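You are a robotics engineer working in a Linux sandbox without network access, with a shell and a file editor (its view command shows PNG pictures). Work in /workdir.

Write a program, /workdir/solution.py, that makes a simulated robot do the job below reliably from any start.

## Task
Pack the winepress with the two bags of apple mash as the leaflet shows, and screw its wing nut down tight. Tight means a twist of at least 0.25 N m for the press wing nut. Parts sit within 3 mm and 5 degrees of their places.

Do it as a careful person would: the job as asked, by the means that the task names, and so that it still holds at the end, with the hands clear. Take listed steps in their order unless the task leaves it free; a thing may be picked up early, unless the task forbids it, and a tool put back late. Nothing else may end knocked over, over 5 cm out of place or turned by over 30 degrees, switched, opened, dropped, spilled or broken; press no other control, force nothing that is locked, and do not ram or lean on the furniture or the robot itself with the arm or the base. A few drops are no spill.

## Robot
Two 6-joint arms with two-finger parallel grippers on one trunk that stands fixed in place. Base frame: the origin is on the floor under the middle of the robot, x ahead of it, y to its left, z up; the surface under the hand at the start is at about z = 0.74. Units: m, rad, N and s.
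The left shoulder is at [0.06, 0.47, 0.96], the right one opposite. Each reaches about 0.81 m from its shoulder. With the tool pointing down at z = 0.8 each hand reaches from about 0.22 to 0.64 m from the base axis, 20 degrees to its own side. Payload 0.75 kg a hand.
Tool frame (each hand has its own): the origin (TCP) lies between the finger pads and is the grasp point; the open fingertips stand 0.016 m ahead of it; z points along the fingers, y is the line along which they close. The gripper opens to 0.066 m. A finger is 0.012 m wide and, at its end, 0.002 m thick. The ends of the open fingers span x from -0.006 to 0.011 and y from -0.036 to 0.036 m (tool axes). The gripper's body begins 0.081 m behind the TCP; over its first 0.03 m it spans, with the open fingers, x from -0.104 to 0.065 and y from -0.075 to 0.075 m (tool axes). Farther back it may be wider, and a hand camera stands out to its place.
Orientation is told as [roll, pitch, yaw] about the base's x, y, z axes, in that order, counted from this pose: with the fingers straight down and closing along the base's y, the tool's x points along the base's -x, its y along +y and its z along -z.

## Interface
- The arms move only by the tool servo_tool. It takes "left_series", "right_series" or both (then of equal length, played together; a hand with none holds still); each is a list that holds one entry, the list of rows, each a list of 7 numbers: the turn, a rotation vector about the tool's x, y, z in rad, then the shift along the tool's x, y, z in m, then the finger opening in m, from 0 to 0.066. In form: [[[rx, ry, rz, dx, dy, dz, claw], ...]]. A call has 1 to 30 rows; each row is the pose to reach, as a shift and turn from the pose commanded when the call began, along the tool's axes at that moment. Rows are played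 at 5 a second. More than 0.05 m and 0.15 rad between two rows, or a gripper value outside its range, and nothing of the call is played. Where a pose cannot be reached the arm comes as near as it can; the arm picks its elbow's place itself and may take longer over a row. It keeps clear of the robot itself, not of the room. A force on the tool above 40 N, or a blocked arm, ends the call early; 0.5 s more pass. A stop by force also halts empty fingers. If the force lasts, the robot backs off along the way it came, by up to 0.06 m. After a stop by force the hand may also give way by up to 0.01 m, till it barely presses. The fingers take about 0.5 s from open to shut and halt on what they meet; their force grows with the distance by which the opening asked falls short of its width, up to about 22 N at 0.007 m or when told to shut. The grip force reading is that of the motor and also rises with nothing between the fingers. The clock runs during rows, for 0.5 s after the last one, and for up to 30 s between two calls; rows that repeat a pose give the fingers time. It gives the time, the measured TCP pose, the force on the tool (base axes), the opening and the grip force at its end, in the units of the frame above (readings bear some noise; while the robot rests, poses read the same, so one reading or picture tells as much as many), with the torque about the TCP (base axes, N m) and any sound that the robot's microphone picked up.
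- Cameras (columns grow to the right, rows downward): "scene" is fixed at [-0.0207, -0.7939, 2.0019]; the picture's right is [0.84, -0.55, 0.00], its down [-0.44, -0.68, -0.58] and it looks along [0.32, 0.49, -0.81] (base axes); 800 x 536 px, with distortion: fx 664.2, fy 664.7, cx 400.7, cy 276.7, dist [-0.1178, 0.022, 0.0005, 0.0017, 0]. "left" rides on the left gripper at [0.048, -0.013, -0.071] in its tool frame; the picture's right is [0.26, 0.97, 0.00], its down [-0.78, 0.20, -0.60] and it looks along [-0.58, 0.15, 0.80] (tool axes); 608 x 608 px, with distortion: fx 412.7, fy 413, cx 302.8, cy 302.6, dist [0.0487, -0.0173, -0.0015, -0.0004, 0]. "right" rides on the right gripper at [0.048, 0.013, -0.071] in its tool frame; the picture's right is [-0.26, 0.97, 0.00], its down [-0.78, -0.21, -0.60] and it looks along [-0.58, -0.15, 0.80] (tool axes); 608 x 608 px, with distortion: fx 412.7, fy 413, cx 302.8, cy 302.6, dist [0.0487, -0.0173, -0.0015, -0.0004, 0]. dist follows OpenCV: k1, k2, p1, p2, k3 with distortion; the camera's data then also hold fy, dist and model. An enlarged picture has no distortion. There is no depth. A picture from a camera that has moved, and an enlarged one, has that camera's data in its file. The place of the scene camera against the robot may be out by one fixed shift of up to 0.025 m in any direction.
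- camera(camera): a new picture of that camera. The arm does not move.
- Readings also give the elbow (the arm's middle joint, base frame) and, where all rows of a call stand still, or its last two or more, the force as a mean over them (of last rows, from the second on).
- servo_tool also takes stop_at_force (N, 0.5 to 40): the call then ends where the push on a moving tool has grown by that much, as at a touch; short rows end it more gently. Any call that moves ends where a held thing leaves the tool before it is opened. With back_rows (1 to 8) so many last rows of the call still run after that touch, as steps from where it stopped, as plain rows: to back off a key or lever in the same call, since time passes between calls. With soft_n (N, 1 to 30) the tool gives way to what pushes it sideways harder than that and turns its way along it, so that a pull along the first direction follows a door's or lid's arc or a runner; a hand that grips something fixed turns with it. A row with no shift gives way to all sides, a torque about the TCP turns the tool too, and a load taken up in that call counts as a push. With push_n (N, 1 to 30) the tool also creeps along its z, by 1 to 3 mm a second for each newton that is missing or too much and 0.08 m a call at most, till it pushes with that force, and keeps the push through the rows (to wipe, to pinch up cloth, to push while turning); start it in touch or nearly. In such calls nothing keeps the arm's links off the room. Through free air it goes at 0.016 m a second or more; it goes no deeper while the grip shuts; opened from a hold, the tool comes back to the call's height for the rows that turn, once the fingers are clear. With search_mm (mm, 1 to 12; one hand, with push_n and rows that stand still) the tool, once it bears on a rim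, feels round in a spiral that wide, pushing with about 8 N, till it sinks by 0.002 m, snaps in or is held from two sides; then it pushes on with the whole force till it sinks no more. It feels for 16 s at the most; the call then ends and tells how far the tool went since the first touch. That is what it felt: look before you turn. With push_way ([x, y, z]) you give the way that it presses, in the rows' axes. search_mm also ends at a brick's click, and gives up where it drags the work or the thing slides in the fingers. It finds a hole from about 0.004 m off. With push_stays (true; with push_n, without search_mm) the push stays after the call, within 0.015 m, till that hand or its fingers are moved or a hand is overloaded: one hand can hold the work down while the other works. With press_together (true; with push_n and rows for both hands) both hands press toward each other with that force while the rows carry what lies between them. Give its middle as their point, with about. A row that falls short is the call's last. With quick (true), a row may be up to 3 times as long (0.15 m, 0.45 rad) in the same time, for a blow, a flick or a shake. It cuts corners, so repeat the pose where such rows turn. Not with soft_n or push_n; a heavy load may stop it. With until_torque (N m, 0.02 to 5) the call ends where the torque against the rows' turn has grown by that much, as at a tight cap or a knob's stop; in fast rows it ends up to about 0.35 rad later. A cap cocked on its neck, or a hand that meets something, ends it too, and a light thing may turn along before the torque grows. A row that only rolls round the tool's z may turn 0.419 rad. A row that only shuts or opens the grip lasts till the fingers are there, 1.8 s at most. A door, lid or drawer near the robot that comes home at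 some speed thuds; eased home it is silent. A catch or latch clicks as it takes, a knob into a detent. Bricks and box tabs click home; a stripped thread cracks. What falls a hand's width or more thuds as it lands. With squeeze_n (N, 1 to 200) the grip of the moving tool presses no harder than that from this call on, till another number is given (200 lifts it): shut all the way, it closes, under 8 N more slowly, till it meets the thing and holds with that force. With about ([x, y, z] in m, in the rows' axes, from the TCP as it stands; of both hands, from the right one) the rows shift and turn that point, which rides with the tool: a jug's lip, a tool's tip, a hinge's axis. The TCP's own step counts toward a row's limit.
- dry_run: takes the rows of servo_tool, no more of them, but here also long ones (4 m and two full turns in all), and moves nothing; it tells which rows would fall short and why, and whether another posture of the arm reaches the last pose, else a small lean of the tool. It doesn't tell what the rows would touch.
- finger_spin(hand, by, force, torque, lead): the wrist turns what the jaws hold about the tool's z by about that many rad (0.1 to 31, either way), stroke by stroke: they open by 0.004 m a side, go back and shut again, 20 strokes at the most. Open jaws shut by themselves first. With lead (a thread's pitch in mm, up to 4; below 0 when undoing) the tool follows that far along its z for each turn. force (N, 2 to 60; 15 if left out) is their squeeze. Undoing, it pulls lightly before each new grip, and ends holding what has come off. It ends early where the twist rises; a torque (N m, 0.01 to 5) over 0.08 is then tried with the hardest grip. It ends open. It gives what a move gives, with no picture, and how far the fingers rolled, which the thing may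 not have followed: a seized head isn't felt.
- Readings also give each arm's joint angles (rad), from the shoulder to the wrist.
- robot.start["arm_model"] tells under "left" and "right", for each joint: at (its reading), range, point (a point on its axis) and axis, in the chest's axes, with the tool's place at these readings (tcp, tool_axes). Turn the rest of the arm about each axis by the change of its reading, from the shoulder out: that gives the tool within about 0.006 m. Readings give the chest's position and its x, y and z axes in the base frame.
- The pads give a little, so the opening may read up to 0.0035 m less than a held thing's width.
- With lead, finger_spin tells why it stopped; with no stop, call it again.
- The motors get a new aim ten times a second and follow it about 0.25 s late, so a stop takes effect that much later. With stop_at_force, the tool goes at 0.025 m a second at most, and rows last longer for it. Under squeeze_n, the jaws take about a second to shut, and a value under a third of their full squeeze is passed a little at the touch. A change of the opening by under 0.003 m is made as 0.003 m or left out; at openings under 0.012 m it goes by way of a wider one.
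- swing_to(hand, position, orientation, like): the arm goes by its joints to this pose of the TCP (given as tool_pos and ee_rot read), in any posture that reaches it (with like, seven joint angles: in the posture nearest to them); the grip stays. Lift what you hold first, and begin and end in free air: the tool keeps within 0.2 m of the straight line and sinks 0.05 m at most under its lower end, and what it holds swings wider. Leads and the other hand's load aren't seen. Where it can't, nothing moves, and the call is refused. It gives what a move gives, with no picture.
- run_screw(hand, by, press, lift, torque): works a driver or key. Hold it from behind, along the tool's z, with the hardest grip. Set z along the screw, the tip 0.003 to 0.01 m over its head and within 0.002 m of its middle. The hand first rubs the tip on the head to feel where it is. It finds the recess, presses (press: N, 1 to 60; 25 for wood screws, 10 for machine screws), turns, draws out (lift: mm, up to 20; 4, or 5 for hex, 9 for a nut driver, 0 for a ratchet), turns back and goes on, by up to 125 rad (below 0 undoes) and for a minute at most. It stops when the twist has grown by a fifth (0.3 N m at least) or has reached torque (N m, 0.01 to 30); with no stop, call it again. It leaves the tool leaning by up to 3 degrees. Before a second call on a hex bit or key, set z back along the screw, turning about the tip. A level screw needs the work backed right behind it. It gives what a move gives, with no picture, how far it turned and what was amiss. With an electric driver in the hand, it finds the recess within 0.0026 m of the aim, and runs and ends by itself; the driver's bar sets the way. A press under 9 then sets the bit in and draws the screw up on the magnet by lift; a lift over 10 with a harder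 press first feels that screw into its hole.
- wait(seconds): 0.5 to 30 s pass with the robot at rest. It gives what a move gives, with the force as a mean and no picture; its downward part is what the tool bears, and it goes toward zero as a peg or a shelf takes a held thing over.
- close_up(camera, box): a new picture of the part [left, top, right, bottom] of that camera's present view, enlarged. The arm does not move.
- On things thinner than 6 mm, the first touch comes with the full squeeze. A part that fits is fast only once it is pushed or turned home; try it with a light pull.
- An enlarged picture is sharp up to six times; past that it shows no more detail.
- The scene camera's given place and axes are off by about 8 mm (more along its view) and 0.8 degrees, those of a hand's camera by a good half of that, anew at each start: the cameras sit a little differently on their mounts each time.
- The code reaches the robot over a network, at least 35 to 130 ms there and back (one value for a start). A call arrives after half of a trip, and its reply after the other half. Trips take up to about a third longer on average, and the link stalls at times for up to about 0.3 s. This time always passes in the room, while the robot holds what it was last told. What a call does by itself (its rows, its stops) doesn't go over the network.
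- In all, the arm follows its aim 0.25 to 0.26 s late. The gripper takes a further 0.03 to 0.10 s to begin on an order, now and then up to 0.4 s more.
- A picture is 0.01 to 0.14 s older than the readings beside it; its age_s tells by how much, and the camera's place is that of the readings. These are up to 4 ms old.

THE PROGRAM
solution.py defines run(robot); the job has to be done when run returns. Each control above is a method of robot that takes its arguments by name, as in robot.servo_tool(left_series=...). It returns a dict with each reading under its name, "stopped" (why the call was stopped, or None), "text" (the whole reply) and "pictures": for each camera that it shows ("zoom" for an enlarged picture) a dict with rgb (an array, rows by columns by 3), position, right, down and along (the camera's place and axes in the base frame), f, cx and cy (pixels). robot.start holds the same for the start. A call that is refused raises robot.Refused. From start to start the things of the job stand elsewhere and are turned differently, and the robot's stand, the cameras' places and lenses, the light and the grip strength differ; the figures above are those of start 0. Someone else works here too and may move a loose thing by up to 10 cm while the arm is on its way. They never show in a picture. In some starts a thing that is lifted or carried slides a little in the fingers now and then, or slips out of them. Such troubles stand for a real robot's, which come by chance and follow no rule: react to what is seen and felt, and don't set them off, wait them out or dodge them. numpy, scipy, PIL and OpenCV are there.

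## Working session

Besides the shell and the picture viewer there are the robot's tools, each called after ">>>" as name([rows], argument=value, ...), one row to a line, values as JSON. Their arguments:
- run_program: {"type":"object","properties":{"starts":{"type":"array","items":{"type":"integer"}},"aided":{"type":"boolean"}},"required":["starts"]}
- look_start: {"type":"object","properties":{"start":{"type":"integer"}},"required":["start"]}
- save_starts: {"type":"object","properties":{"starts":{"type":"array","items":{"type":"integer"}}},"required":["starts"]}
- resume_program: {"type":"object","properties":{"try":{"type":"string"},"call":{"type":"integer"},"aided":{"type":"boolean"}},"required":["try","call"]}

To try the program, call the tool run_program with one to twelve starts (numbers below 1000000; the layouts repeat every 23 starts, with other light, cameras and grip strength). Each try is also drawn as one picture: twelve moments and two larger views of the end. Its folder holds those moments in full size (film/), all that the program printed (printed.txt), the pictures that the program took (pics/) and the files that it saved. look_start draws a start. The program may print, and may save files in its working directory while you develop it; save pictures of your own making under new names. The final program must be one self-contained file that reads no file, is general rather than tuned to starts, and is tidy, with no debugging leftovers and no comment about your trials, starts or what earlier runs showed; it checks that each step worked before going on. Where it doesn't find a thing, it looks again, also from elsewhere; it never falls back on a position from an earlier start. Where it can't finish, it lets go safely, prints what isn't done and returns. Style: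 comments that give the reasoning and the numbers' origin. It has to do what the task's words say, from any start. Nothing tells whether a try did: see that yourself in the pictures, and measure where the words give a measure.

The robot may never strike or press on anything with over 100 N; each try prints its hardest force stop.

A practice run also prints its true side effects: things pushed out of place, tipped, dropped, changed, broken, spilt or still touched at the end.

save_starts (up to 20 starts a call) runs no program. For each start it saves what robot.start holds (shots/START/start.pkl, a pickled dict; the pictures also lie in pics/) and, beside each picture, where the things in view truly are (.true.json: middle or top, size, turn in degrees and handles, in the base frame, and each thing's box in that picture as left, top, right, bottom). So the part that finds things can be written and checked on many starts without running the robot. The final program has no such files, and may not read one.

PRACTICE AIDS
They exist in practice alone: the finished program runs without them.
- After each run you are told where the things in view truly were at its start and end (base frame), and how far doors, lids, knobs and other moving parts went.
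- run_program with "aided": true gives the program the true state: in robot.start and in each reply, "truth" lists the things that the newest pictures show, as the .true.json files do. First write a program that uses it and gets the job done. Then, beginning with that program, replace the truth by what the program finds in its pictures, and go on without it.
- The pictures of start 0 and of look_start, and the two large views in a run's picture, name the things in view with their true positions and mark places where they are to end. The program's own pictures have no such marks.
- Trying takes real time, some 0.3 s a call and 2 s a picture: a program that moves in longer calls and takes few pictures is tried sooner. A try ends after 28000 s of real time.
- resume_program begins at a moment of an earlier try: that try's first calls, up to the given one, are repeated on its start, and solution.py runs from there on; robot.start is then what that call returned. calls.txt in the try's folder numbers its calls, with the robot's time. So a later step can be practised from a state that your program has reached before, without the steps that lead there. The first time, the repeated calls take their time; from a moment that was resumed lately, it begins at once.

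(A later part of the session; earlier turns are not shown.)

```bash
cd /workdir && for s in 102 105 106 107; do echo "=== $s"; grep -n -E "TROUBLE|SOUND|STOPPED|LOSE|PICK pin" runs/024_start$s/log.txt | cut -c1-200 | head -24; done
```

```text
=== 102
36:[62 151] LOSE bag [0.3  0.01 0.77]
37:[62 151] TROUBLE f63 the bag is not where it was
175:[574 816] PICK pin right [ 0.35 -0.3   0.77] site [ 0.  0. 13.] lean 0 
192:[627 888] PICK pin right [ 0.33 -0.35  0.77] site [ 0.  0. 13.] lean 20 
208:[686 976] TROUBLE f354 the pin does not go home
211:[704 1008] LOSE pin [0.36 0.05 0.76]
212:[704 1008] TROUBLE f357 the pin is not where it was
244:[782 1150] PICK pin right [ 0.45 -0.15  0.88] site [ 0.  0. 13.] lean 0 
255:[810 1183] PICK pin right [0.35 0.05 0.74] site [ 0. -5.  9.] lean 5 
261:[836 1240] LOSE pin [0.32 0.01 0.74]
267:[851 1270] PICK pin left [0.32 0.01 0.74] site [0. 5. 9.] lean 28 
=== 105
147:[431 577] PICK pin right [ 0.33 -0.2   0.77] site [ 0.  0. 13.] lean 10 
163:[472 628] PICK pin right [ 0.35 -0.25  0.77] site [ 0.  0. 13.] lean 37 
168:[488 650] TROUBLE f243 the pin does not lie in the hand as it should
171:[498 668] LOSE pin [ 0.4  -0.21  0.76]
172:[498 668] TROUBLE f251 the pin is not where it was
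178:[515 696] PICK pin right [ 0.4  -0.17  0.74] site [0. 5. 9.] lean 28 
182:[537 726] STOPPED servo_tool stopped in row 1 (right hand): the force on the tool passed its limit at 42 N (the readings are from after the stop); the commanded pose is now the measured one
185:[552 752] LOSE pin [0.38 0.03 0.74]
191:[565 775] PICK pin left [0.38 0.03 0.74] site [ 0. -5.  9.] lean 29 
207:[628 865] TROUBLE f346 the pin does not go home
210:[644 900] LOSE pin [0.5  0.05 0.75]
240:[721 1046] PICK pin left [0.5  0.05 0.74] site [ 0. -5.  9.] lean 24 
348:[1029 1499] PICK pin right [ 0.51 -0.17  0.88] site [ 0.  0. 13.] lean 10 
359:[1067 1543] PICK pin right [ 0.51 -0.01  0.88] site [ 0.  0. 13.] lean 36 
555:[1636 2275] LOSE wing nut [ 0.53 -0.23  0.76]
556:[1636 2275] TROUBLE f829 the wing nut is not where it was
=== 106
131:[388 547] PICK pin right [ 0.34 -0.21  0.77] site [ 0.  0. 13.] lean 10 
149:[442 615] PICK pin right [ 0.33 -0.26  0.77] site [ 0.  0. 13.] lean 44 
231:[699 965] PICK pin right [ 0.46 -0.14  0.88] site [ 0.  0. 13.] lean 10 
238:[731 1015] LOSE pin [ 0.46 -0.21  0.76]
239:[731 1015] TROUBLE f317 the pin is not where it was
245:[746 1041] PICK pin left [0.46 0.01 0.88] site [ 0.  0. 13.] lean 28 
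252:[778 1105] LOSE pin [0.46 0.07 0.76]
253:[778 1105] TROUBLE f366 the pin is not where it was
347:[1077 1546] PICK pin right [ 0.47 -0.21  0.74] site [ 0. -5.  9.] lean 11 
353:[1100 1591] LOSE pin [ 0.48 -0.21  0.75]
359:[1113 1611] PICK pin right [ 0.48 -0.21  0.74] site [ 0. -5.  9.] lean 4 
365:[1136 1649] LOSE pin [ 0.48 -0.21  0.74]
371:[1152 1688] PICK pin right [ 0.48 -0.21  0.74] site [0. 5. 9.] lean 29 
388:[1214 1773] TROUBLE f609 no grasp reaches a pin
391:[1226 1793] TROUBLE f617 no grasp reaches a pin
394:[1232 1793] TROUBLE f625 no grasp reaches a pin
397:[1238 1793] TROUBLE f633 no grasp reaches a pin
400:[1244 1793] TROUBLE f641 no grasp reaches a pin
403:[1250 1793] TROUBLE f649 no grasp reaches a pin
406:[1256 1793] TROUBLE f657 no grasp reaches a pin
409:[1262 1793] TROUBLE f665 no grasp reaches a pin
412:[1268 1793] TROUBLE f673 no grasp reaches a pin
415:[1274 1793] TROUBLE f681 no grasp reaches a pin
418:[1280 1793] TROUBLE f689 no grasp reaches a pin
=== 107
36:[60 146] LOSE bag [0.43 0.08 0.78]
37:[60 146] TROUBLE f62 the bag is not where it was
44:[80 190] LOSE bag [0.43 0.08 0.78]
45:[80 190] TROUBLE f93 the bag is not where it was
52:[101 238] LOSE bag [0.43 0.08 0.78]
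53:[101 238] TROUBLE f128 the bag is not where it was
60:[122 289] LOSE bag [0.43 0.08 0.78]
61:[122 289] TROUBLE f162 the bag is not where it was
68:[143 337] LOSE bag [0.43 0.08 0.78]
69:[143 337] TROUBLE f197 the bag is not where it was
76:[167 397] LOSE bag [0.43 0.08 0.78]
77:[167 397] TROUBLE f232 the bag is not where it was
84:[187 444] LOSE bag [0.43 0.08 0.78]
85:[187 444] TROUBLE f267 the bag is not where it was
92:[207 488] LOSE bag [0.43 0.08 0.78]
93:[207 488] TROUBLE f302 the bag is not where it was
100:[229 544] LOSE bag [0.43 0.08 0.78]
101:[229 544] TROUBLE f337 the bag is not where it was
108:[250 591] LOSE bag [0.43 0.08 0.78]
109:[250 591] TROUBLE f371 the bag is not where it was
116:[271 640] LOSE bag [0.43 0.08 0.78]
117:[271 640] TROUBLE f404 the bag is not where it was
124:[291 684] LOSE bag [0.43 0.08 0.78]
125:[291 684] TROUBLE f439 the bag is not where it was
```

```bash
cd /workdir && sed -n 172,275p runs/024_start102/log.txt | cut -c1-210
```

```text
[573 816] PUT f286 basket half True 1083 0.83 <-1.2 -1.0 0.1 | -0.0 -0.0 -0.2> TRUE <-1.5 -1.0 0.0 | 0.0> real 615
[573 816] CHECKED
[573 816] checkpoint 573
[574 816] PICK pin right [ 0.35 -0.3   0.77] site [ 0.  0. 13.] lean 0 
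[577 829]   locate f287 pin 45 0.71 err (-0.2 0.3 -0.3 | -0.5 t0.1)
[581 833]   locate f288 pin 107 0.72 err (-0.2 0.5 0.4 | -0.4 t0.2)
[584 836]   locate f289 pin 205 0.76 err (-0.1 0.5 1.1 | -0.7 t0.4)
[587 840]   load f295 True 0.66 slid <0.4 0.2 0.1 | 0.0 0.6 0.7> err (-0.1 -0.4 1.6 | 0.7 t0.1) f276 419 0.90 fix [ 0.5  0.  -0.8] 0.22 w 6.8 F [ 0.7 -1.  -2.6]
[591 859]   watch True [-167.  130.   34.]
[593 859]   load f297 True 0.87 slid <0.5 -0.1 -0.5 | 0.2 0.0 -0.4> err (-0.2 0.8 -0.1 | -0.5 t0.9) f296 467 0.81 fix [ 0.1 -0.  -0.3] 0.18 w 6.8 F [-3.5 -2.3 -0.5]
[596 861]   load f299 True 0.89 slid <0.3 -0.2 -0.5 | 0.0 0.0 -1.0> err (-0.6 0.6 0.3 | -1.5 t0.5) f298 437 0.82 fix [ 0.2 -0.3 -0.1] 0.14 w 6.8 F [-2.8 -2.3 -1. ]
[596 861]  guided <0.2 -0.3 0.3 | -0.5 0.3 -0.5> true <-0.4 0.3 -0.0 | 1.0>tilt1
[603 867]   load f301 True 0.87 slid <0.3 0.0 -0.2 | 0.1 -0.2 -0.5> err (-0.7 0.5 0.1 | -0.0 t0.3) f300 457 0.81 fix [0.2 0.  0. ] 0.20 w 6.8 F [-2.8 -2.7 -0.2]
[603 867]  guided <0.2 -0.3 1.1 | 0.2 -0.2 1.0> true <-0.5 0.2 1.0 | 1.0>
[612 876]   load f303 True 0.89 slid <0.2 0.1 -0.4 | 0.2 0.4 0.1> err (-0.2 0.8 0.2 | 0.2 t0.6) f302 442 0.84 fix [-0.1 -0.7 -0.3] 0.22 w 6.8 F [-0.5 -0.1  7.1]
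[612 876]  pressed <0.7 -0.5 0.2 | 0.2 0.6 0.2> true <0.5 0.2 -0.0 | 0.0>
[619 882]   load f310 True 0.82 slid <0.1 0.3 0.1 | 0.3 0.2 0.3> err (-0.1 0.5 -0.2 | 0.2 t0.5) f304 433 0.85 fix [ 0.3 -0.4 -0.2] 0.19 w 6.8 F [ 0.8  0.4 -1.4]
[619 882]  centred <-0.9 -0.0 1.8 | 0.2 0.5 0.2> true <-1.0 0.5 2.0 | 0.0>tilt1
[626 888] PUT f314 pin True 192 0.93 <-1.1 -0.4 0.0 | 0.0 0.0 -0.1> TRUE <-1.0 0.5 -0.0 | 0.0> real 653
[626 888] checkpoint 626
[627 888] PICK pin right [ 0.33 -0.35  0.77] site [ 0.  0. 13.] lean 20 
[630 896]   locate f315 pin 43 0.98 err (-0.6 -0.1 -1.6 | -0.7 t0.6)
[636 902]   locate f316 pin 97 0.98 err (-0.7 -0.1 -1.5 | -0.4 t0.6)
[638 904]   locate f317 pin 189 0.88 err (-0.6 -0.3 -0.7 | -0.6 t0.4)
[641 907]   load f318 True 0.90 slid <-0.1 -0.1 -0.3 | -0.5 0.4 0.9> err (-0.7 0.6 -0.6 | 0.5 t0.9) f312 388 0.78 fix [-0.2 -0.3 -0.2] 0.20 w 6.8 F [ 0.4 -0.6 -2.3]
[646 933]   watch True [-134.  226.   11.]
[648 933]   load f325 True 0.78 slid <-0.3 -0.2 1.4 | -0.3 0.0 -0.4> err (-0.1 0.4 -0.4 | -0.3 t0.2) f319 457 0.74 fix [-1.1  0.5  0.3] 0.17 w 6.8 F [4.7 5.5 0.7]
[651 935]   load f327 True 0.83 slid <-0.3 -0.2 1.4 | -0.5 -0.1 -0.4> err (0.6 0.2 0.7 | -0.5 t0.5) f326 464 0.77 fix [-0.6  0.6  0.3] 0.08 w 6.8 F [-2.1 -1.7 -0.4]
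[651 935]  guided <0.6 0.4 -0.3 | -0.5 -0.2 -0.5> true <1.2 0.5 -1.0 | -0.0>
[658 941]   load f329 True 0.80 slid <-0.2 -0.2 0.9 | -0.6 -0.1 -0.4> err (0.0 0.5 0.6 | -0.7 t0.6) f328 462 0.73 fix [-0.8  0.6 -0. ] 0.22 w 6.8 F [-0.5 -2.   0.7]
[665 946]   load f331 True 0.81 slid <-0.2 -0.2 1.0 | -0.5 -0.2 -0.7> err (-0.4 -0.4 0.0 | -1.0 t0.1) f330 452 0.75 fix [-0.3  0.1 -0.2] 0.09 w 6.8 F [-3.2 -3.8 -0.6]
[665 946]  guided <-0.4 0.2 0.0 | -0.0 -0.0 -0.0> true <-0.8 -0.3 -0.0 | 1.0>tilt1
[670 950]   load f333 True 0.79 slid <-0.2 -0.2 0.9 | -0.8 -0.2 -0.8> err (0.0 -0.0 0.5 | -0.8 t0.3) f332 472 0.72 fix [-0.8  0.2 -0.3] 0.15 w 6.8 F [0.2 0.  0.5]
[677 958]   load f340 True 0.73 slid <0.5 -0.7 6.3 | -0.2 -6.7 -2.2> err (-0.9 0.2 5.0 | -2.0 t6.6) f334 409 0.71 fix [-0.3  0.3 -0.4] 0.13 w 6.8 F [ 0.4 -0.4  1.4]
[682 968]   load f347 True 0.64 slid <-0.4 -0.8 7.4 | 0.0 -3.3 -2.0> err (-1.0 0.6 6.3 | -2.0 t3.2) f341 400 0.67 fix [-0.4  0.1 -0.4] 0.12 w 6.8 F [-3.2 -3.1  2.7]
[686 976]   load f354 True 0.54 slid <0.1 -0.9 8.6 | 0.5 -1.9 -2.2> err (-0.3 0.8 6.9 | -2.3 t1.3) f348 400 0.63 fix [-0.7  0.1 -0.3] 0.16 w 6.8 F [-1.9 -0.3  5.8]
[686 976] TROUBLE f354 the pin does not go home
[692 988]   load f355 True 0.67 slid <-0.1 -0.7 8.1 | 0.5 -1.5 -2.1> err (-0.7 1.2 7.3 | -2.3 t1.9)  w 6.8 F [-0.1 -1.1 -1.9]
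[695 997]   load f356 True 0.66 slid <-0.1 -0.8 8.1 | 0.7 -1.5 -1.9> err (-0.5 0.8 7.3 | -2.1 t2.1)  w 6.8 F [ 2.2  4.7 -1.5]
[704 1008] LOSE pin [0.36 0.05 0.76]
[704 1008] TROUBLE f357 the pin is not where it was
[704 1008]   locate f357 pin 50 0.34 err (0.6 11.5 18.4 | -69.3 t1.9)
[718 1034] EXAMINE [0.36 0.05 0.74] 3
[718 1034] MADE OUT f389 pin [0.35 0.05 0.74] up [-0.09 -0.99  0.11] err [-1. -0. -1.] tilt 90
[718 1034] survey done; missing [] cpu 110
[718 1034] checkpoint 718
[731 1075] EXAMINE [ 0.45 -0.08  0.87] 3
[731 1075] PUT f393 basket half True 884 0.80 <-0.3 1.1 0.0 | -0.0 -0.0 -0.6> TRUE <-0.5 1.0 0.0 | -1.0> real 751
[731 1075] PUT f395 basket half True 1302 0.79 <-0.4 -1.7 0.1 | 0.0 -0.0 -0.4> TRUE <-0.5 -2.0 0.0 | 0.0> real 751
[731 1075] PUT f397 pin True 140 0.89 <-1.1 1.8 0.0 | 0.0 -0.0 0.5> TRUE <-1.0 1.5 -0.0 | 1.0> real 752
[731 1075] PUT f399 bag True 127 0.94 <-1.3 0.4 0.0 | -0.0 -0.0 -0.9> TRUE <-1.0 1.0 0.0 | -1.0> real 753
[731 1075] CHECKED
[731 1075] checkpoint 731
[732 1075] PICK basket half right [ 0.41 -0.07  0.84] site [ 61. -12.  86.] lean 28 
[734 1084]   locate f401 basket half 189 0.88 err (0.3 0.4 0.5 | -0.6 t0.3)
[739 1089]   locate f403 basket half 425 0.86 err (0.4 0.4 0.8 | -0.8 t0.4)
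[745 1095]   locate f405 basket half 750 0.83 err (0.3 0.3 0.7 | -0.7 t0.3)
[749 1103]   watch True [-40. 204.  88.]
[751 1103]   load f407 True 0.80 slid <0.9 0.5 -1.0 | 0.4 0.1 0.1> err (-0.3 0.2 0.1 | 0.1 t0.2) f406 307 0.75 fix [-0.2  0.8  0.2] 0.09 w 8.6 F [-1.7 -1.3  0.7]
[758 1109]   load f409 True 0.79 slid <1.1 0.5 -1.3 | 0.4 -0.0 -0.1> err (0.6 0.5 1.1 | 0.2 t0.4) f408 310 0.72 fix [-0.7  0.3 -0.4] 0.07 w 8.6 F [ 0.5  0.4 -3.5]
[763 1112]   load f411 True 0.80 slid <1.2 0.5 -1.3 | 0.3 -0.2 -0.1> err (-0.0 0.3 0.2 | -0.1 t0.7) f410 298 0.77 fix [-0.5  0.3 -0.4] 0.05 w 8.6 F [-1.  -1.3 -1.6]
[763 1112]  centred <-0.5 0.3 1.2 | -0.1 -0.6 -0.1> true <-0.5 -0.0 1.0 | 0.0>tilt1
[770 1118] PUT f415 basket half True 1403 0.82 <-0.4 0.0 0.1 | 0.0 0.0 -0.0> TRUE <-0.5 -0.0 0.0 | 0.0> real 780
[770 1118] SET STRAIGHT
[770 1118] checkpoint 770
[781 1150] EXAMINE [ 0.45 -0.08  0.87] 3
[781 1150] PUT f419 bag True 126 0.98 <-1.3 -0.3 0.0 | 0.0 -0.0 -0.6> TRUE <-1.0 -0.0 0.0 | 0.0> real 793
[781 1150] PUT f421 basket half True 1001 0.81 <-0.1 1.1 0.0 | 0.0 -0.0 -0.4> TRUE <-0.5 1.0 0.0 | 0.0> real 794
[781 1150] PUT f423 basket half True 1121 0.85 <-0.4 -0.1 0.0 | 0.0 -0.0 0.1> TRUE <-0.5 -0.0 0.0 | 0.0> real 794
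[781 1150] PUT f425 pin True 119 0.90 <-0.4 0.9 -0.0 | -0.0 -0.0 3.7> TRUE <0.0 1.5 -0.0 | 4.0> real 795
[781 1150] CHECKED
[781 1150] checkpoint 781
[782 1150] PICK pin right [ 0.45 -0.15  0.88] site [ 0.  0. 13.] lean 0 
[784 1158]   locate f427 pin 48 0.94 err (0.2 0.7 0.0 | 0.2 t0.0)
[788 1162]   locate f429 pin 108 0.92 err (0.2 0.8 -0.1 | 0.2 t0.1)
[794 1168]   locate f431 pin 210 0.90 err (0.3 0.7 0.4 | 0.5 t0.3)
[796 1174]   watch True [-159.  168.   33.]
[798 1174]   load f433 True 0.91 slid <0.4 0.1 0.1 | 0.2 -0.3 0.1> err (0.2 0.2 -0.4 | 0.0 t0.6) f432 466 0.86 fix [-0.2 -0.8 -0.4] 0.17 w 6.8 F [3.1 2.3 0. ]
[802 1177]   load f435 True 0.89 slid <0.5 0.0 -0.2 | 0.4 -0.4 0.1> err (-0.0 0.2 0.6 | 0.0 t1.0) f434 444 0.85 fix [-0.6 -0.3 -0.6] 0.16 w 6.8 F [ 3.1  2.1 -1.2]
[802 1177]  centred <0.0 0.3 1.6 | 0.9 -0.5 0.0> true <0.0 0.5 1.0 | 0.0>
[809 1183] PUT f439 pin True 194 0.93 <-0.1 0.3 0.0 | 0.0 0.0 0.3> TRUE <0.0 0.5 -0.0 | 1.0> real 815
[809 1183] SET STRAIGHT
[809 1183] checkpoint 809
[810 1183] PICK pin right [0.35 0.05 0.74] site [ 0. -5.  9.] lean 5 
[815 1198]   locate f440 pin 88 0.89 err (-0.9 1.2 -1.4 | -23.6 t84.4)
[818 1200]   locate f441 pin 210 0.89 err (-0.7 1.1 0.9 | -26.0 t84.0)
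[822 1204]   locate f442 pin 348 0.91 err (-1.0 1.1 -0.1 | -26.1 t84.8)
[825 1208]   load f443 True 0.95 slid <-0.2 -0.6 -0.2 | -1.4 0.1 -0.0> err (-0.4 1.4 0.3 | -73.9 t86.1) f437 420 0.81 fix [ 0.1 -0.2 -0.1] 0.08 w 30.8 F [ 0.4  1.3 -1.6]
[831 1233]   load f444 True 0.96 slid <0.1 -0.7 -0.1 | -0.7 -0.2 -0.3> err (-1.5 0.2 0.9 | -14.4 t89.1)  w 30.8 F [ 2.9  5.2 -1.9]
[836 1240] LOSE pin [0.32 0.01 0.74]
[836 1240] SET DOWN True
[836 1240] checkpoint 836
[851 1270] EXAMINE [0.32 0.02 0.74] 3
[851 1270] MADE OUT f476 pin [0.32 0.01 0.74] up [-0.03  1.    0.04] err [ 1.  0. -0.] tilt 90
[851 1270] survey done; missing [] cpu 133
[851 1270] PICK pin left [0.32 0.01 0.74] site [0. 5. 9.] lean 28 
[855 1284]   locate f477 pin 85 0.96 err (0.3 -0.7 0.5 | -25.2 t87.8)
[861 1290]   locate f478 pin 185 0.95 err (0.4 -1.3 -0.3 | -25.2 t88.2)
[867 1296]   locate f479 pin 307 0.93 err (1.2 0.8 1.9 | -25.0 t87.3)
[874 1304]   load f480 True 0.93 slid <-0.2 -0.1 -1.2 | 0.8 0.5 0.6> err (0.8 -0.9 0.2 | 77.1 t88.3)  w 30.9 F [ 0.1 -0.2 -1.9]
[879 1326]   watch True [-128.  -79.  118.]
[881 1326]   load f482 True 0.88 slid <-0.2 -0.1 -1.7 | 3.4 -0.7 1.1> err (-0.4 0.0 0.9 | -0.7 t2.8) f481 895 0.87 fix [-0.7 -0.  -2.3] 0.31 w 30.9 F [1.  0.3 1.5]
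[885 1329]   load f484 True 0.85 slid <-0.2 -0.1 -1.4 | 2.5 -0.7 1.3> err (0.5 0.4 0.6 | -0.7 t1.3) f483 883 0.88 fix [-0.2 -0.5  0.4] 0.37 w 30.9 F [-3.3  2.4  0.4]
[885 1329]  guided <0.3 -0.5 2.6 | -1.3 0.3 0.3> true <0.8 -0.1 2.0 | 1.0>tilt1
```

```bash
cd /workdir && sed -n 166,172p runs/024_start102/log.txt | cut -c1-210; echo; sed -n 140,246p runs/024_start105/log.txt | cut -c1-200
```

```text
[555 780]  centred <0.1 -0.3 0.3 | -0.0 -0.3 0.1> true <-0.5 0.0 0.0 | 0.0>
[562 786] PUT f278 basket half True 1501 0.79 <0.1 -0.1 0.2 | 0.1 -0.0 0.0> TRUE <-0.5 0.0 0.0 | 0.0> real 600
[562 786] checkpoint 562
[573 816] EXAMINE [ 0.45 -0.08  0.87] 3
[573 816] PUT f282 bag True 125 0.83 <-1.5 -0.3 0.0 | -0.0 -0.0 -0.2> TRUE <-1.0 -0.0 0.0 | 0.0> real 614
[573 816] PUT f284 basket half True 1109 0.83 <-0.2 -0.2 0.0 | 0.0 -0.0 -0.2> TRUE <-0.5 0.0 0.0 | 0.0> real 615
[573 816] PUT f286 basket half True 1083 0.83 <-1.2 -1.0 0.1 | -0.0 -0.0 -0.2> TRUE <-1.5 -1.0 0.0 | 0.0> real 615

[418 544] checkpoint 418
[430 577] EXAMINE [ 0.51 -0.09  0.87] 3
[430 577] PUT f204 bag True 122 0.99 <-0.9 -0.1 0.0 | -0.0 -0.0 0.3> TRUE <-0.0 0.0 -0.0 | 1.0> real 444
[430 577] PUT f206 basket half True 1014 0.83 <-1.3 -0.8 0.0 | 0.0 -0.0 -0.3> TRUE <-1.5 -1.0 0.0 | 0.0> real 446
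[430 577] PUT f208 basket half True 1218 0.83 <-0.5 -0.3 0.1 | -0.0 -0.0 0.1> TRUE <-0.5 -1.0 0.0 | 0.0> real 447
[430 577] CHECKED
[430 577] checkpoint 430
[431 577] PICK pin right [ 0.33 -0.2   0.77] site [ 0.  0. 13.] lean 10 
[434 586]   locate f209 pin 54 0.93 err (0.1 0.9 0.2 | 0.1 t0.1)
[436 588]   locate f210 pin 122 0.84 err (-0.1 0.8 0.7 | 0.2 t0.3)
[440 592]   locate f211 pin 203 0.84 err (-0.1 0.9 0.8 | 0.2 t0.4)
[443 596]   load f217 True 0.72 slid <-6.0 0.4 -3.3 | 0.2 8.0 1.8> err (6.1 0.3 -3.2 | 1.9 t8.3) f198 404 0.80 fix [0.  0.1 0.3] 0.14 w 6.7 F [ 0.3 -0.4 -2.3]
[446 607]   watch True [-213.   88.   28.]
[448 607]   load f224 True 0.74 slid <-1.0 -0.1 -0.1 | -0.4 1.2 0.4> err (1.4 -0.6 -0.1 | 0.4 t7.1) f218 438 0.75 fix [ 0.2 -0.2 -0. ] 0.26 w 6.7 F [-3.7 -2.9 -1. ]
[453 611]   load f226 True 0.81 slid <-0.7 0.1 0.1 | -0.3 1.1 -0.5> err (0.5 -0.7 -0.1 | -1.0 t0.6) f225 440 0.80 fix [ 0.5 -0.7 -0.4] 0.08 w 6.7 F [4.5 3.  0.4]
[453 611]  guided <0.5 0.9 0.9 | 0.5 0.1 -1.0> true <1.0 0.2 1.0 | 0.0>tilt2
[458 615]   load f228 True 0.81 slid <-0.6 0.0 0.3 | -0.2 1.3 -0.5> err (0.8 -0.9 -0.3 | -0.1 t0.4) f227 434 0.80 fix [ 0.5 -0.1 -0.1] 0.12 w 6.7 F [-0.9 -1.9 -0.3]
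[458 615]  guided <0.4 -0.8 0.7 | -0.2 0.3 -0.1> true <1.2 -1.7 1.0 | 0.0>tilt1
[464 621]   load f230 True 0.78 slid <-0.6 -0.0 0.1 | -0.3 1.4 -0.3> err (0.8 -0.2 0.2 | -0.7 t0.2) f229 368 0.78 fix [ 0.3 -0.2 -0. ] 0.15 w 6.7 F [-1.5 -0.3 12.6]
[464 621]  pressed <0.1 0.5 0.2 | 0.2 0.1 0.3> true <0.8 0.3 0.0 | 1.0>tilt2
[464 621]  centred <0.2 0.7 0.2 | 0.2 0.1 0.3> true <1.0 0.5 0.0 | 1.0>tilt2
[471 628] PUT f234 pin True 189 0.86 <0.4 0.7 0.0 | -0.0 0.0 0.7> TRUE <-0.0 0.5 -0.0 | 1.0> real 492
[471 628] checkpoint 471
[472 628] PICK pin right [ 0.35 -0.25  0.77] site [ 0.  0. 13.] lean 37 
[475 637]   locate f235 pin 50 0.68 err (0.2 -0.4 0.0 | 0.6 t0.7)
[481 642]   locate f236 pin 112 0.66 err (0.7 -0.3 -0.0 | 0.4 t1.0)
[485 646]   locate f237 pin 177 0.66 err (1.7 -0.1 -0.4 | -0.0 t1.3)
[488 650]   load f243 False 0.85 slid <0.0 0.0 -0.0 | 0.0 0.0 0.0> err (2.1 -0.5 -0.6 | 0.5 t1.6) f232 373 0.82 fix [ 0.1 -0.5  0. ] 0.13 w 6.7 F [ 0.8  0.  -1.4]
[488 650] TROUBLE f243 the pin does not lie in the hand as it should
[491 654]   load f249 True 0.69 slid <0.9 0.1 0.4 | 0.2 -1.0 -0.2> err (1.0 -0.3 -0.4 | -0.5 t0.8)  w 6.7 F [ 0.5  1.  -2.2]
[493 661]   load f250 True 0.67 slid <0.7 0.1 0.3 | 0.0 -0.8 -0.3> err (1.1 0.0 -1.0 | -0.7 t0.5)  w 6.7 F [-1.5 -2.8  1.8]
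[498 668] LOSE pin [ 0.4  -0.21  0.76]
[498 668] TROUBLE f251 the pin is not where it was
[498 668]   locate f251 pin 67 0.00 err (40.3 2.2 18.1 | 37.5 t0.8)
[514 696] EXAMINE [ 0.41 -0.17  0.74] 3
[514 696] MADE OUT f284 pin [ 0.4  -0.17  0.74] up [-0.01  1.    0.03] err [ 0. -0. -1.] tilt 90
[514 696] survey done; missing [] cpu 74
[514 696] checkpoint 514
[515 696] PICK pin right [ 0.4  -0.17  0.74] site [0. 5. 9.] lean 28 
[519 708]   locate f285 pin 104 0.89 err (-0.2 0.0 -0.4 | -27.2 t91.1)
[525 714]   locate f286 pin 221 0.93 err (-0.2 0.2 -1.5 | -25.8 t89.2)
[531 720]   locate f287 pin 364 0.91 err (0.0 0.3 -2.3 | -25.0 t88.3)
[537 726] STOPPED servo_tool stopped in row 1 (right hand): the force on the tool passed its limit at 42 N (the readings are from after the stop); the commanded pose is now the measured one
[540 729]   load f288 True 0.94 slid <0.2 1.1 -0.9 | 0.5 0.2 0.0> err (-0.2 0.7 -1.4 | 54.3 t89.1)  w 30.7 F [0.1 0.8 2. ]
[545 742]   load f289 True 1.00 slid <0.0 1.0 -0.8 | -0.5 -0.4 0.2> err (1.3 0.1 -2.4 | -25.8 t89.4)  w 30.7 F [-1.6 -3.4  0.2]
[552 752] LOSE pin [0.38 0.03 0.74]
[552 752] SET DOWN True
[552 752] checkpoint 552
[565 775] EXAMINE [0.39 0.04 0.74] 3
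[565 775] MADE OUT f321 pin [0.38 0.03 0.74] up [-0.01 -1.    0.01] err [-0. -1. -0.] tilt 90
[565 775] survey done; missing [] cpu 81
[565 775] PICK pin left [0.38 0.03 0.74] site [ 0. -5.  9.] lean 29 
[568 788]   locate f322 pin 93 0.76 err (0.8 0.1 -0.4 | -27.4 t87.0)
[570 789]   locate f323 pin 192 0.82 err (0.6 -0.3 -0.9 | -27.7 t87.5)
[576 795]   locate f324 pin 309 0.82 err (1.0 0.2 -0.3 | -27.7 t87.6)
[586 806]   load f325 True 0.92 slid <0.0 0.3 4.4 | -1.1 -0.6 0.0> err (-0.7 0.7 0.4 | 13.4 t89.1)  w 30.7 F [-2.7  2.4  0.1]
[592 831]   watch True [-94. -81. 132.]
[594 831]   load f332 True 0.80 slid <-0.1 -0.8 5.6 | -3.0 0.4 0.2> err (0.0 0.3 0.9 | -0.5 t2.1) f326 920 0.83 fix [-1.3 -0.5 -2. ] 0.16 w 30.7 F [ 0.9 -0.3  0.8]
[597 834]   load f334 True 0.75 slid <-0.1 -0.9 5.8 | -3.0 0.2 0.3> err (-0.2 0.3 0.3 | 0.1 t0.4) f333 916 0.83 fix [-0.3 -0.3 -0.6] 0.16 w 30.7 F [-3.6  1.5 -0.4]
[597 834]  guided <-0.8 -0.2 2.3 | 0.1 0.3 0.1> true <-0.6 -0.5 2.0 | 0.0>tilt1
[604 839]   load f336 True 0.80 slid <-0.1 -0.7 5.8 | -2.5 0.3 0.6> err (0.3 0.2 0.6 | 0.5 t0.6) f335 990 0.80 fix [-0.5 -0.5 -0.2] 0.25 w 30.7 F [ 4.3 -2.  -1.1]
[609 843]   load f338 True 0.79 slid <-0.1 -0.9 5.8 | -2.9 0.3 0.5> err (-0.3 -0.1 0.9 | -0.2 t0.7) f337 986 0.82 fix [-0.5 -0.3 -0.8] 0.11 w 30.7 F [-4.5  2.   0.8]
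[609 843]  guided <0.2 -0.5 -1.1 | -0.7 0.1 -0.2> true <0.5 -0.5 -2.0 | 0.0>
[616 850]   load f340 True 0.81 slid <-0.2 -1.0 5.8 | -3.0 0.8 0.4> err (0.2 0.1 0.3 | -0.2 t0.8) f339 1003 0.84 fix [-0.4 -0.  -0.7] 0.21 w 30.7 F [-5.4  4.4  3.1]
[620 854]   load f342 True 0.79 slid <-0.2 -0.9 5.7 | -3.2 0.7 0.5> err (-0.4 0.2 0.4 | -0.1 t0.6) f341 1000 0.82 fix [-0.5  0.  -1.4] 0.19 w 30.7 F [-5.6  4.8  4.6]
[624 859]   load f344 True 0.81 slid <-0.2 -0.9 5.7 | -3.2 0.6 0.6> err (0.1 -0.1 0.4 | -0.2 t0.6) f343 996 0.83 fix [-0.2  0.2 -0.7] 0.19 w 30.7 F [-0.6  0.1  3.7]
[628 865]   load f346 True 0.79 slid <-0.2 -0.9 5.7 | -3.4 0.7 0.4> err (-0.2 -0.1 0.5 | -0.3 t0.5) f345 990 0.82 fix [-0.5 -0.1 -0.7] 0.12 w 30.7 F [-4.4  4.3  2.9]
[628 865] TROUBLE f346 the pin does not go home
[635 877]   load f347 True 0.90 slid <0.0 -0.3 5.4 | -2.4 -0.3 0.4> err (0.6 0.6 0.1 | -0.5 t1.4)  w 30.7 F [ 0.1 -0.9 -2. ]
[640 893]   load f348 True 0.87 slid <0.1 -0.3 5.3 | -1.7 -0.9 0.4> err (0.9 0.6 0.7 | 23.2 t89.2)  w 30.7 F [-2.6  3.4  2.7]
[644 900] LOSE pin [0.5  0.05 0.75]
[644 900] SET DOWN True
[662 936] EXAMINE [ 0.51 -0.09  0.87] 3
[662 936] PUT f360 bag True 135 0.96 <-0.9 0.2 0.0 | -0.0 -0.0 0.6> TRUE <-0.0 0.0 -0.0 | 1.0> real 693
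[662 936] PUT f362 basket half True 912 0.76 <1.5 -1.5 0.0 | 0.0 -0.0 0.2> TRUE <1.5 -1.0 0.0 | 0.0> real 694
[662 936] PUT f364 basket half True 1306 0.78 <-1.0 1.1 0.0 | 0.0 0.0 -0.3> TRUE <-1.5 1.0 0.0 | 0.0> real 695
[662 936] PUT f366 pin True 139 0.82 <-1.1 1.4 -0.0 | -0.0 0.0 -0.5> TRUE <-1.0 1.5 0.0 | -1.0> real 697
[662 936] CHECKED
[670 966] EXAMINE [0.49 0.05 0.74] 3
[670 966] MADE OUT f390 pin [0.5  0.05 0.74] up [-0.01 -0.99  0.1 ] err [-0. -1. -1.] tilt 90
[670 966] survey done; missing [] cpu 97
[670 966] checkpoint 670
[671 966] PICK basket half right [ 0.54 -0.09  0.84] site [ 53. -33.  86.] lean 28 
[675 981]   locate f392 basket half 387 0.85 err (0.4 -0.9 0.5 | 0.1 t0.4)
[679 985]   locate f394 basket half 795 0.85 err (0.4 -0.8 0.4 | 0.2 t0.5)
[684 991]   locate f396 basket half 1291 0.83 err (0.5 -0.7 0.1 | 0.1 t0.4)
[686 998]   watch True [-31. 245.  36.]
[688 998]   load f403 True 0.78 slid <0.5 -0.3 1.3 | 0.5 0.4 0.3> err (-0.2 0.1 -0.3 | -0.5 t0.2) f397 604 0.78 fix [0.1 0.4 0.7] 0.15 w 8.6 F [ 0.4  1.5 -0.2]
[695 1004]   load f405 True 0.78 slid <0.7 -0.4 1.0 | 0.2 0.2 0.3> err (0.6 -0.4 -0.1 | -0.1 t0.2) f404 599 0.81 fix [ 0.2  0.5 -0.2] 0.07 w 8.6 F [ 0.9  1.  -3. ]
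[701 1008]   load f407 True 0.79 slid <0.8 -0.6 0.9 | 0.0 -0.0 0.3> err (0.6 -0.3 0.6 | 0.1 t0.5) f406 596 0.82 fix [ 0.4  0.1 -0.4] 0.21 w 8.6 F [ 3.8  2.1 -2.3]
[701 1008]  centred <0.1 -0.3 2.6 | -0.4 -0.3 0.1> true <-0.5 0.0 2.0 | 0.0>tilt1
[708 1014] PUT f411 basket half True 1321 0.82 <0.9 -0.0 0.1 | 0.0 0.0 0.3> TRUE <0.5 0.0 0.0 | 0.0> real 738
[708 1014] SET STRAIGHT
[708 1014] checkpoint 708
[720 1046] EXAMINE [ 0.51 -0.09  0.87] 3
[720 1046] PUT f415 basket half True 843 0.75 <0.6 0.0 -0.0 | -0.0 -0.0 0.2> TRUE <0.5 0.0 0.0 | 0.0> real 749
[720 1046] PUT f417 basket half True 1404 0.81 <-1.0 1.2 0.0 | -0.0 -0.0 -0.1> TRUE <-1.5 1.0 0.0 | 0.0> real 750
[720 1046] PUT f419 pin True 125 0.86 <-0.7 0.2 -0.0 | -0.0 0.0 2.0> TRUE <-1.0 -0.5 0.0 | 2.0> real 751
[720 1046] CHECKED
[720 1046] checkpoint 720
[721 1046] PICK pin left [0.5  0.05 0.74] site [ 0. -5.  9.] lean 24 
[724 1057]   locate f420 pin 87 0.93 err (-0.7 -0.5 0.4 | -14.5 t86.9)
[727 1060]   locate f421 pin 190 0.92 err (-1.3 -1.1 -0.3 | -14.5 t88.5)
[730 1063]   locate f422 pin 297 0.91 err (-1.0 -1.8 -1.2 | -14.3 t89.1)
[733 1067]   load f423 True 0.83 slid <0.1 -0.3 1.5 | 0.9 -0.4 0.2> err (0.1 0.0 -0.1 | -2.3 t87.3) f409 415 0.81 fix [0.4 0.  0.5] 0.18 w 31.0 F [-0.9  0.3 -2. ]
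[737 1084]   watch True [-92. -93. 119.]
[739 1084]   load f425 True 0.83 slid <-0.1 -1.4 2.6 | -0.5 0.5 0.5> err (0.4 -0.0 0.1 | -0.4 t1.9) f424 881 0.88 fix [-0.  -0.8  0.1] 0.21 w 31.0 F [-0.9  2.1  0.8]
```

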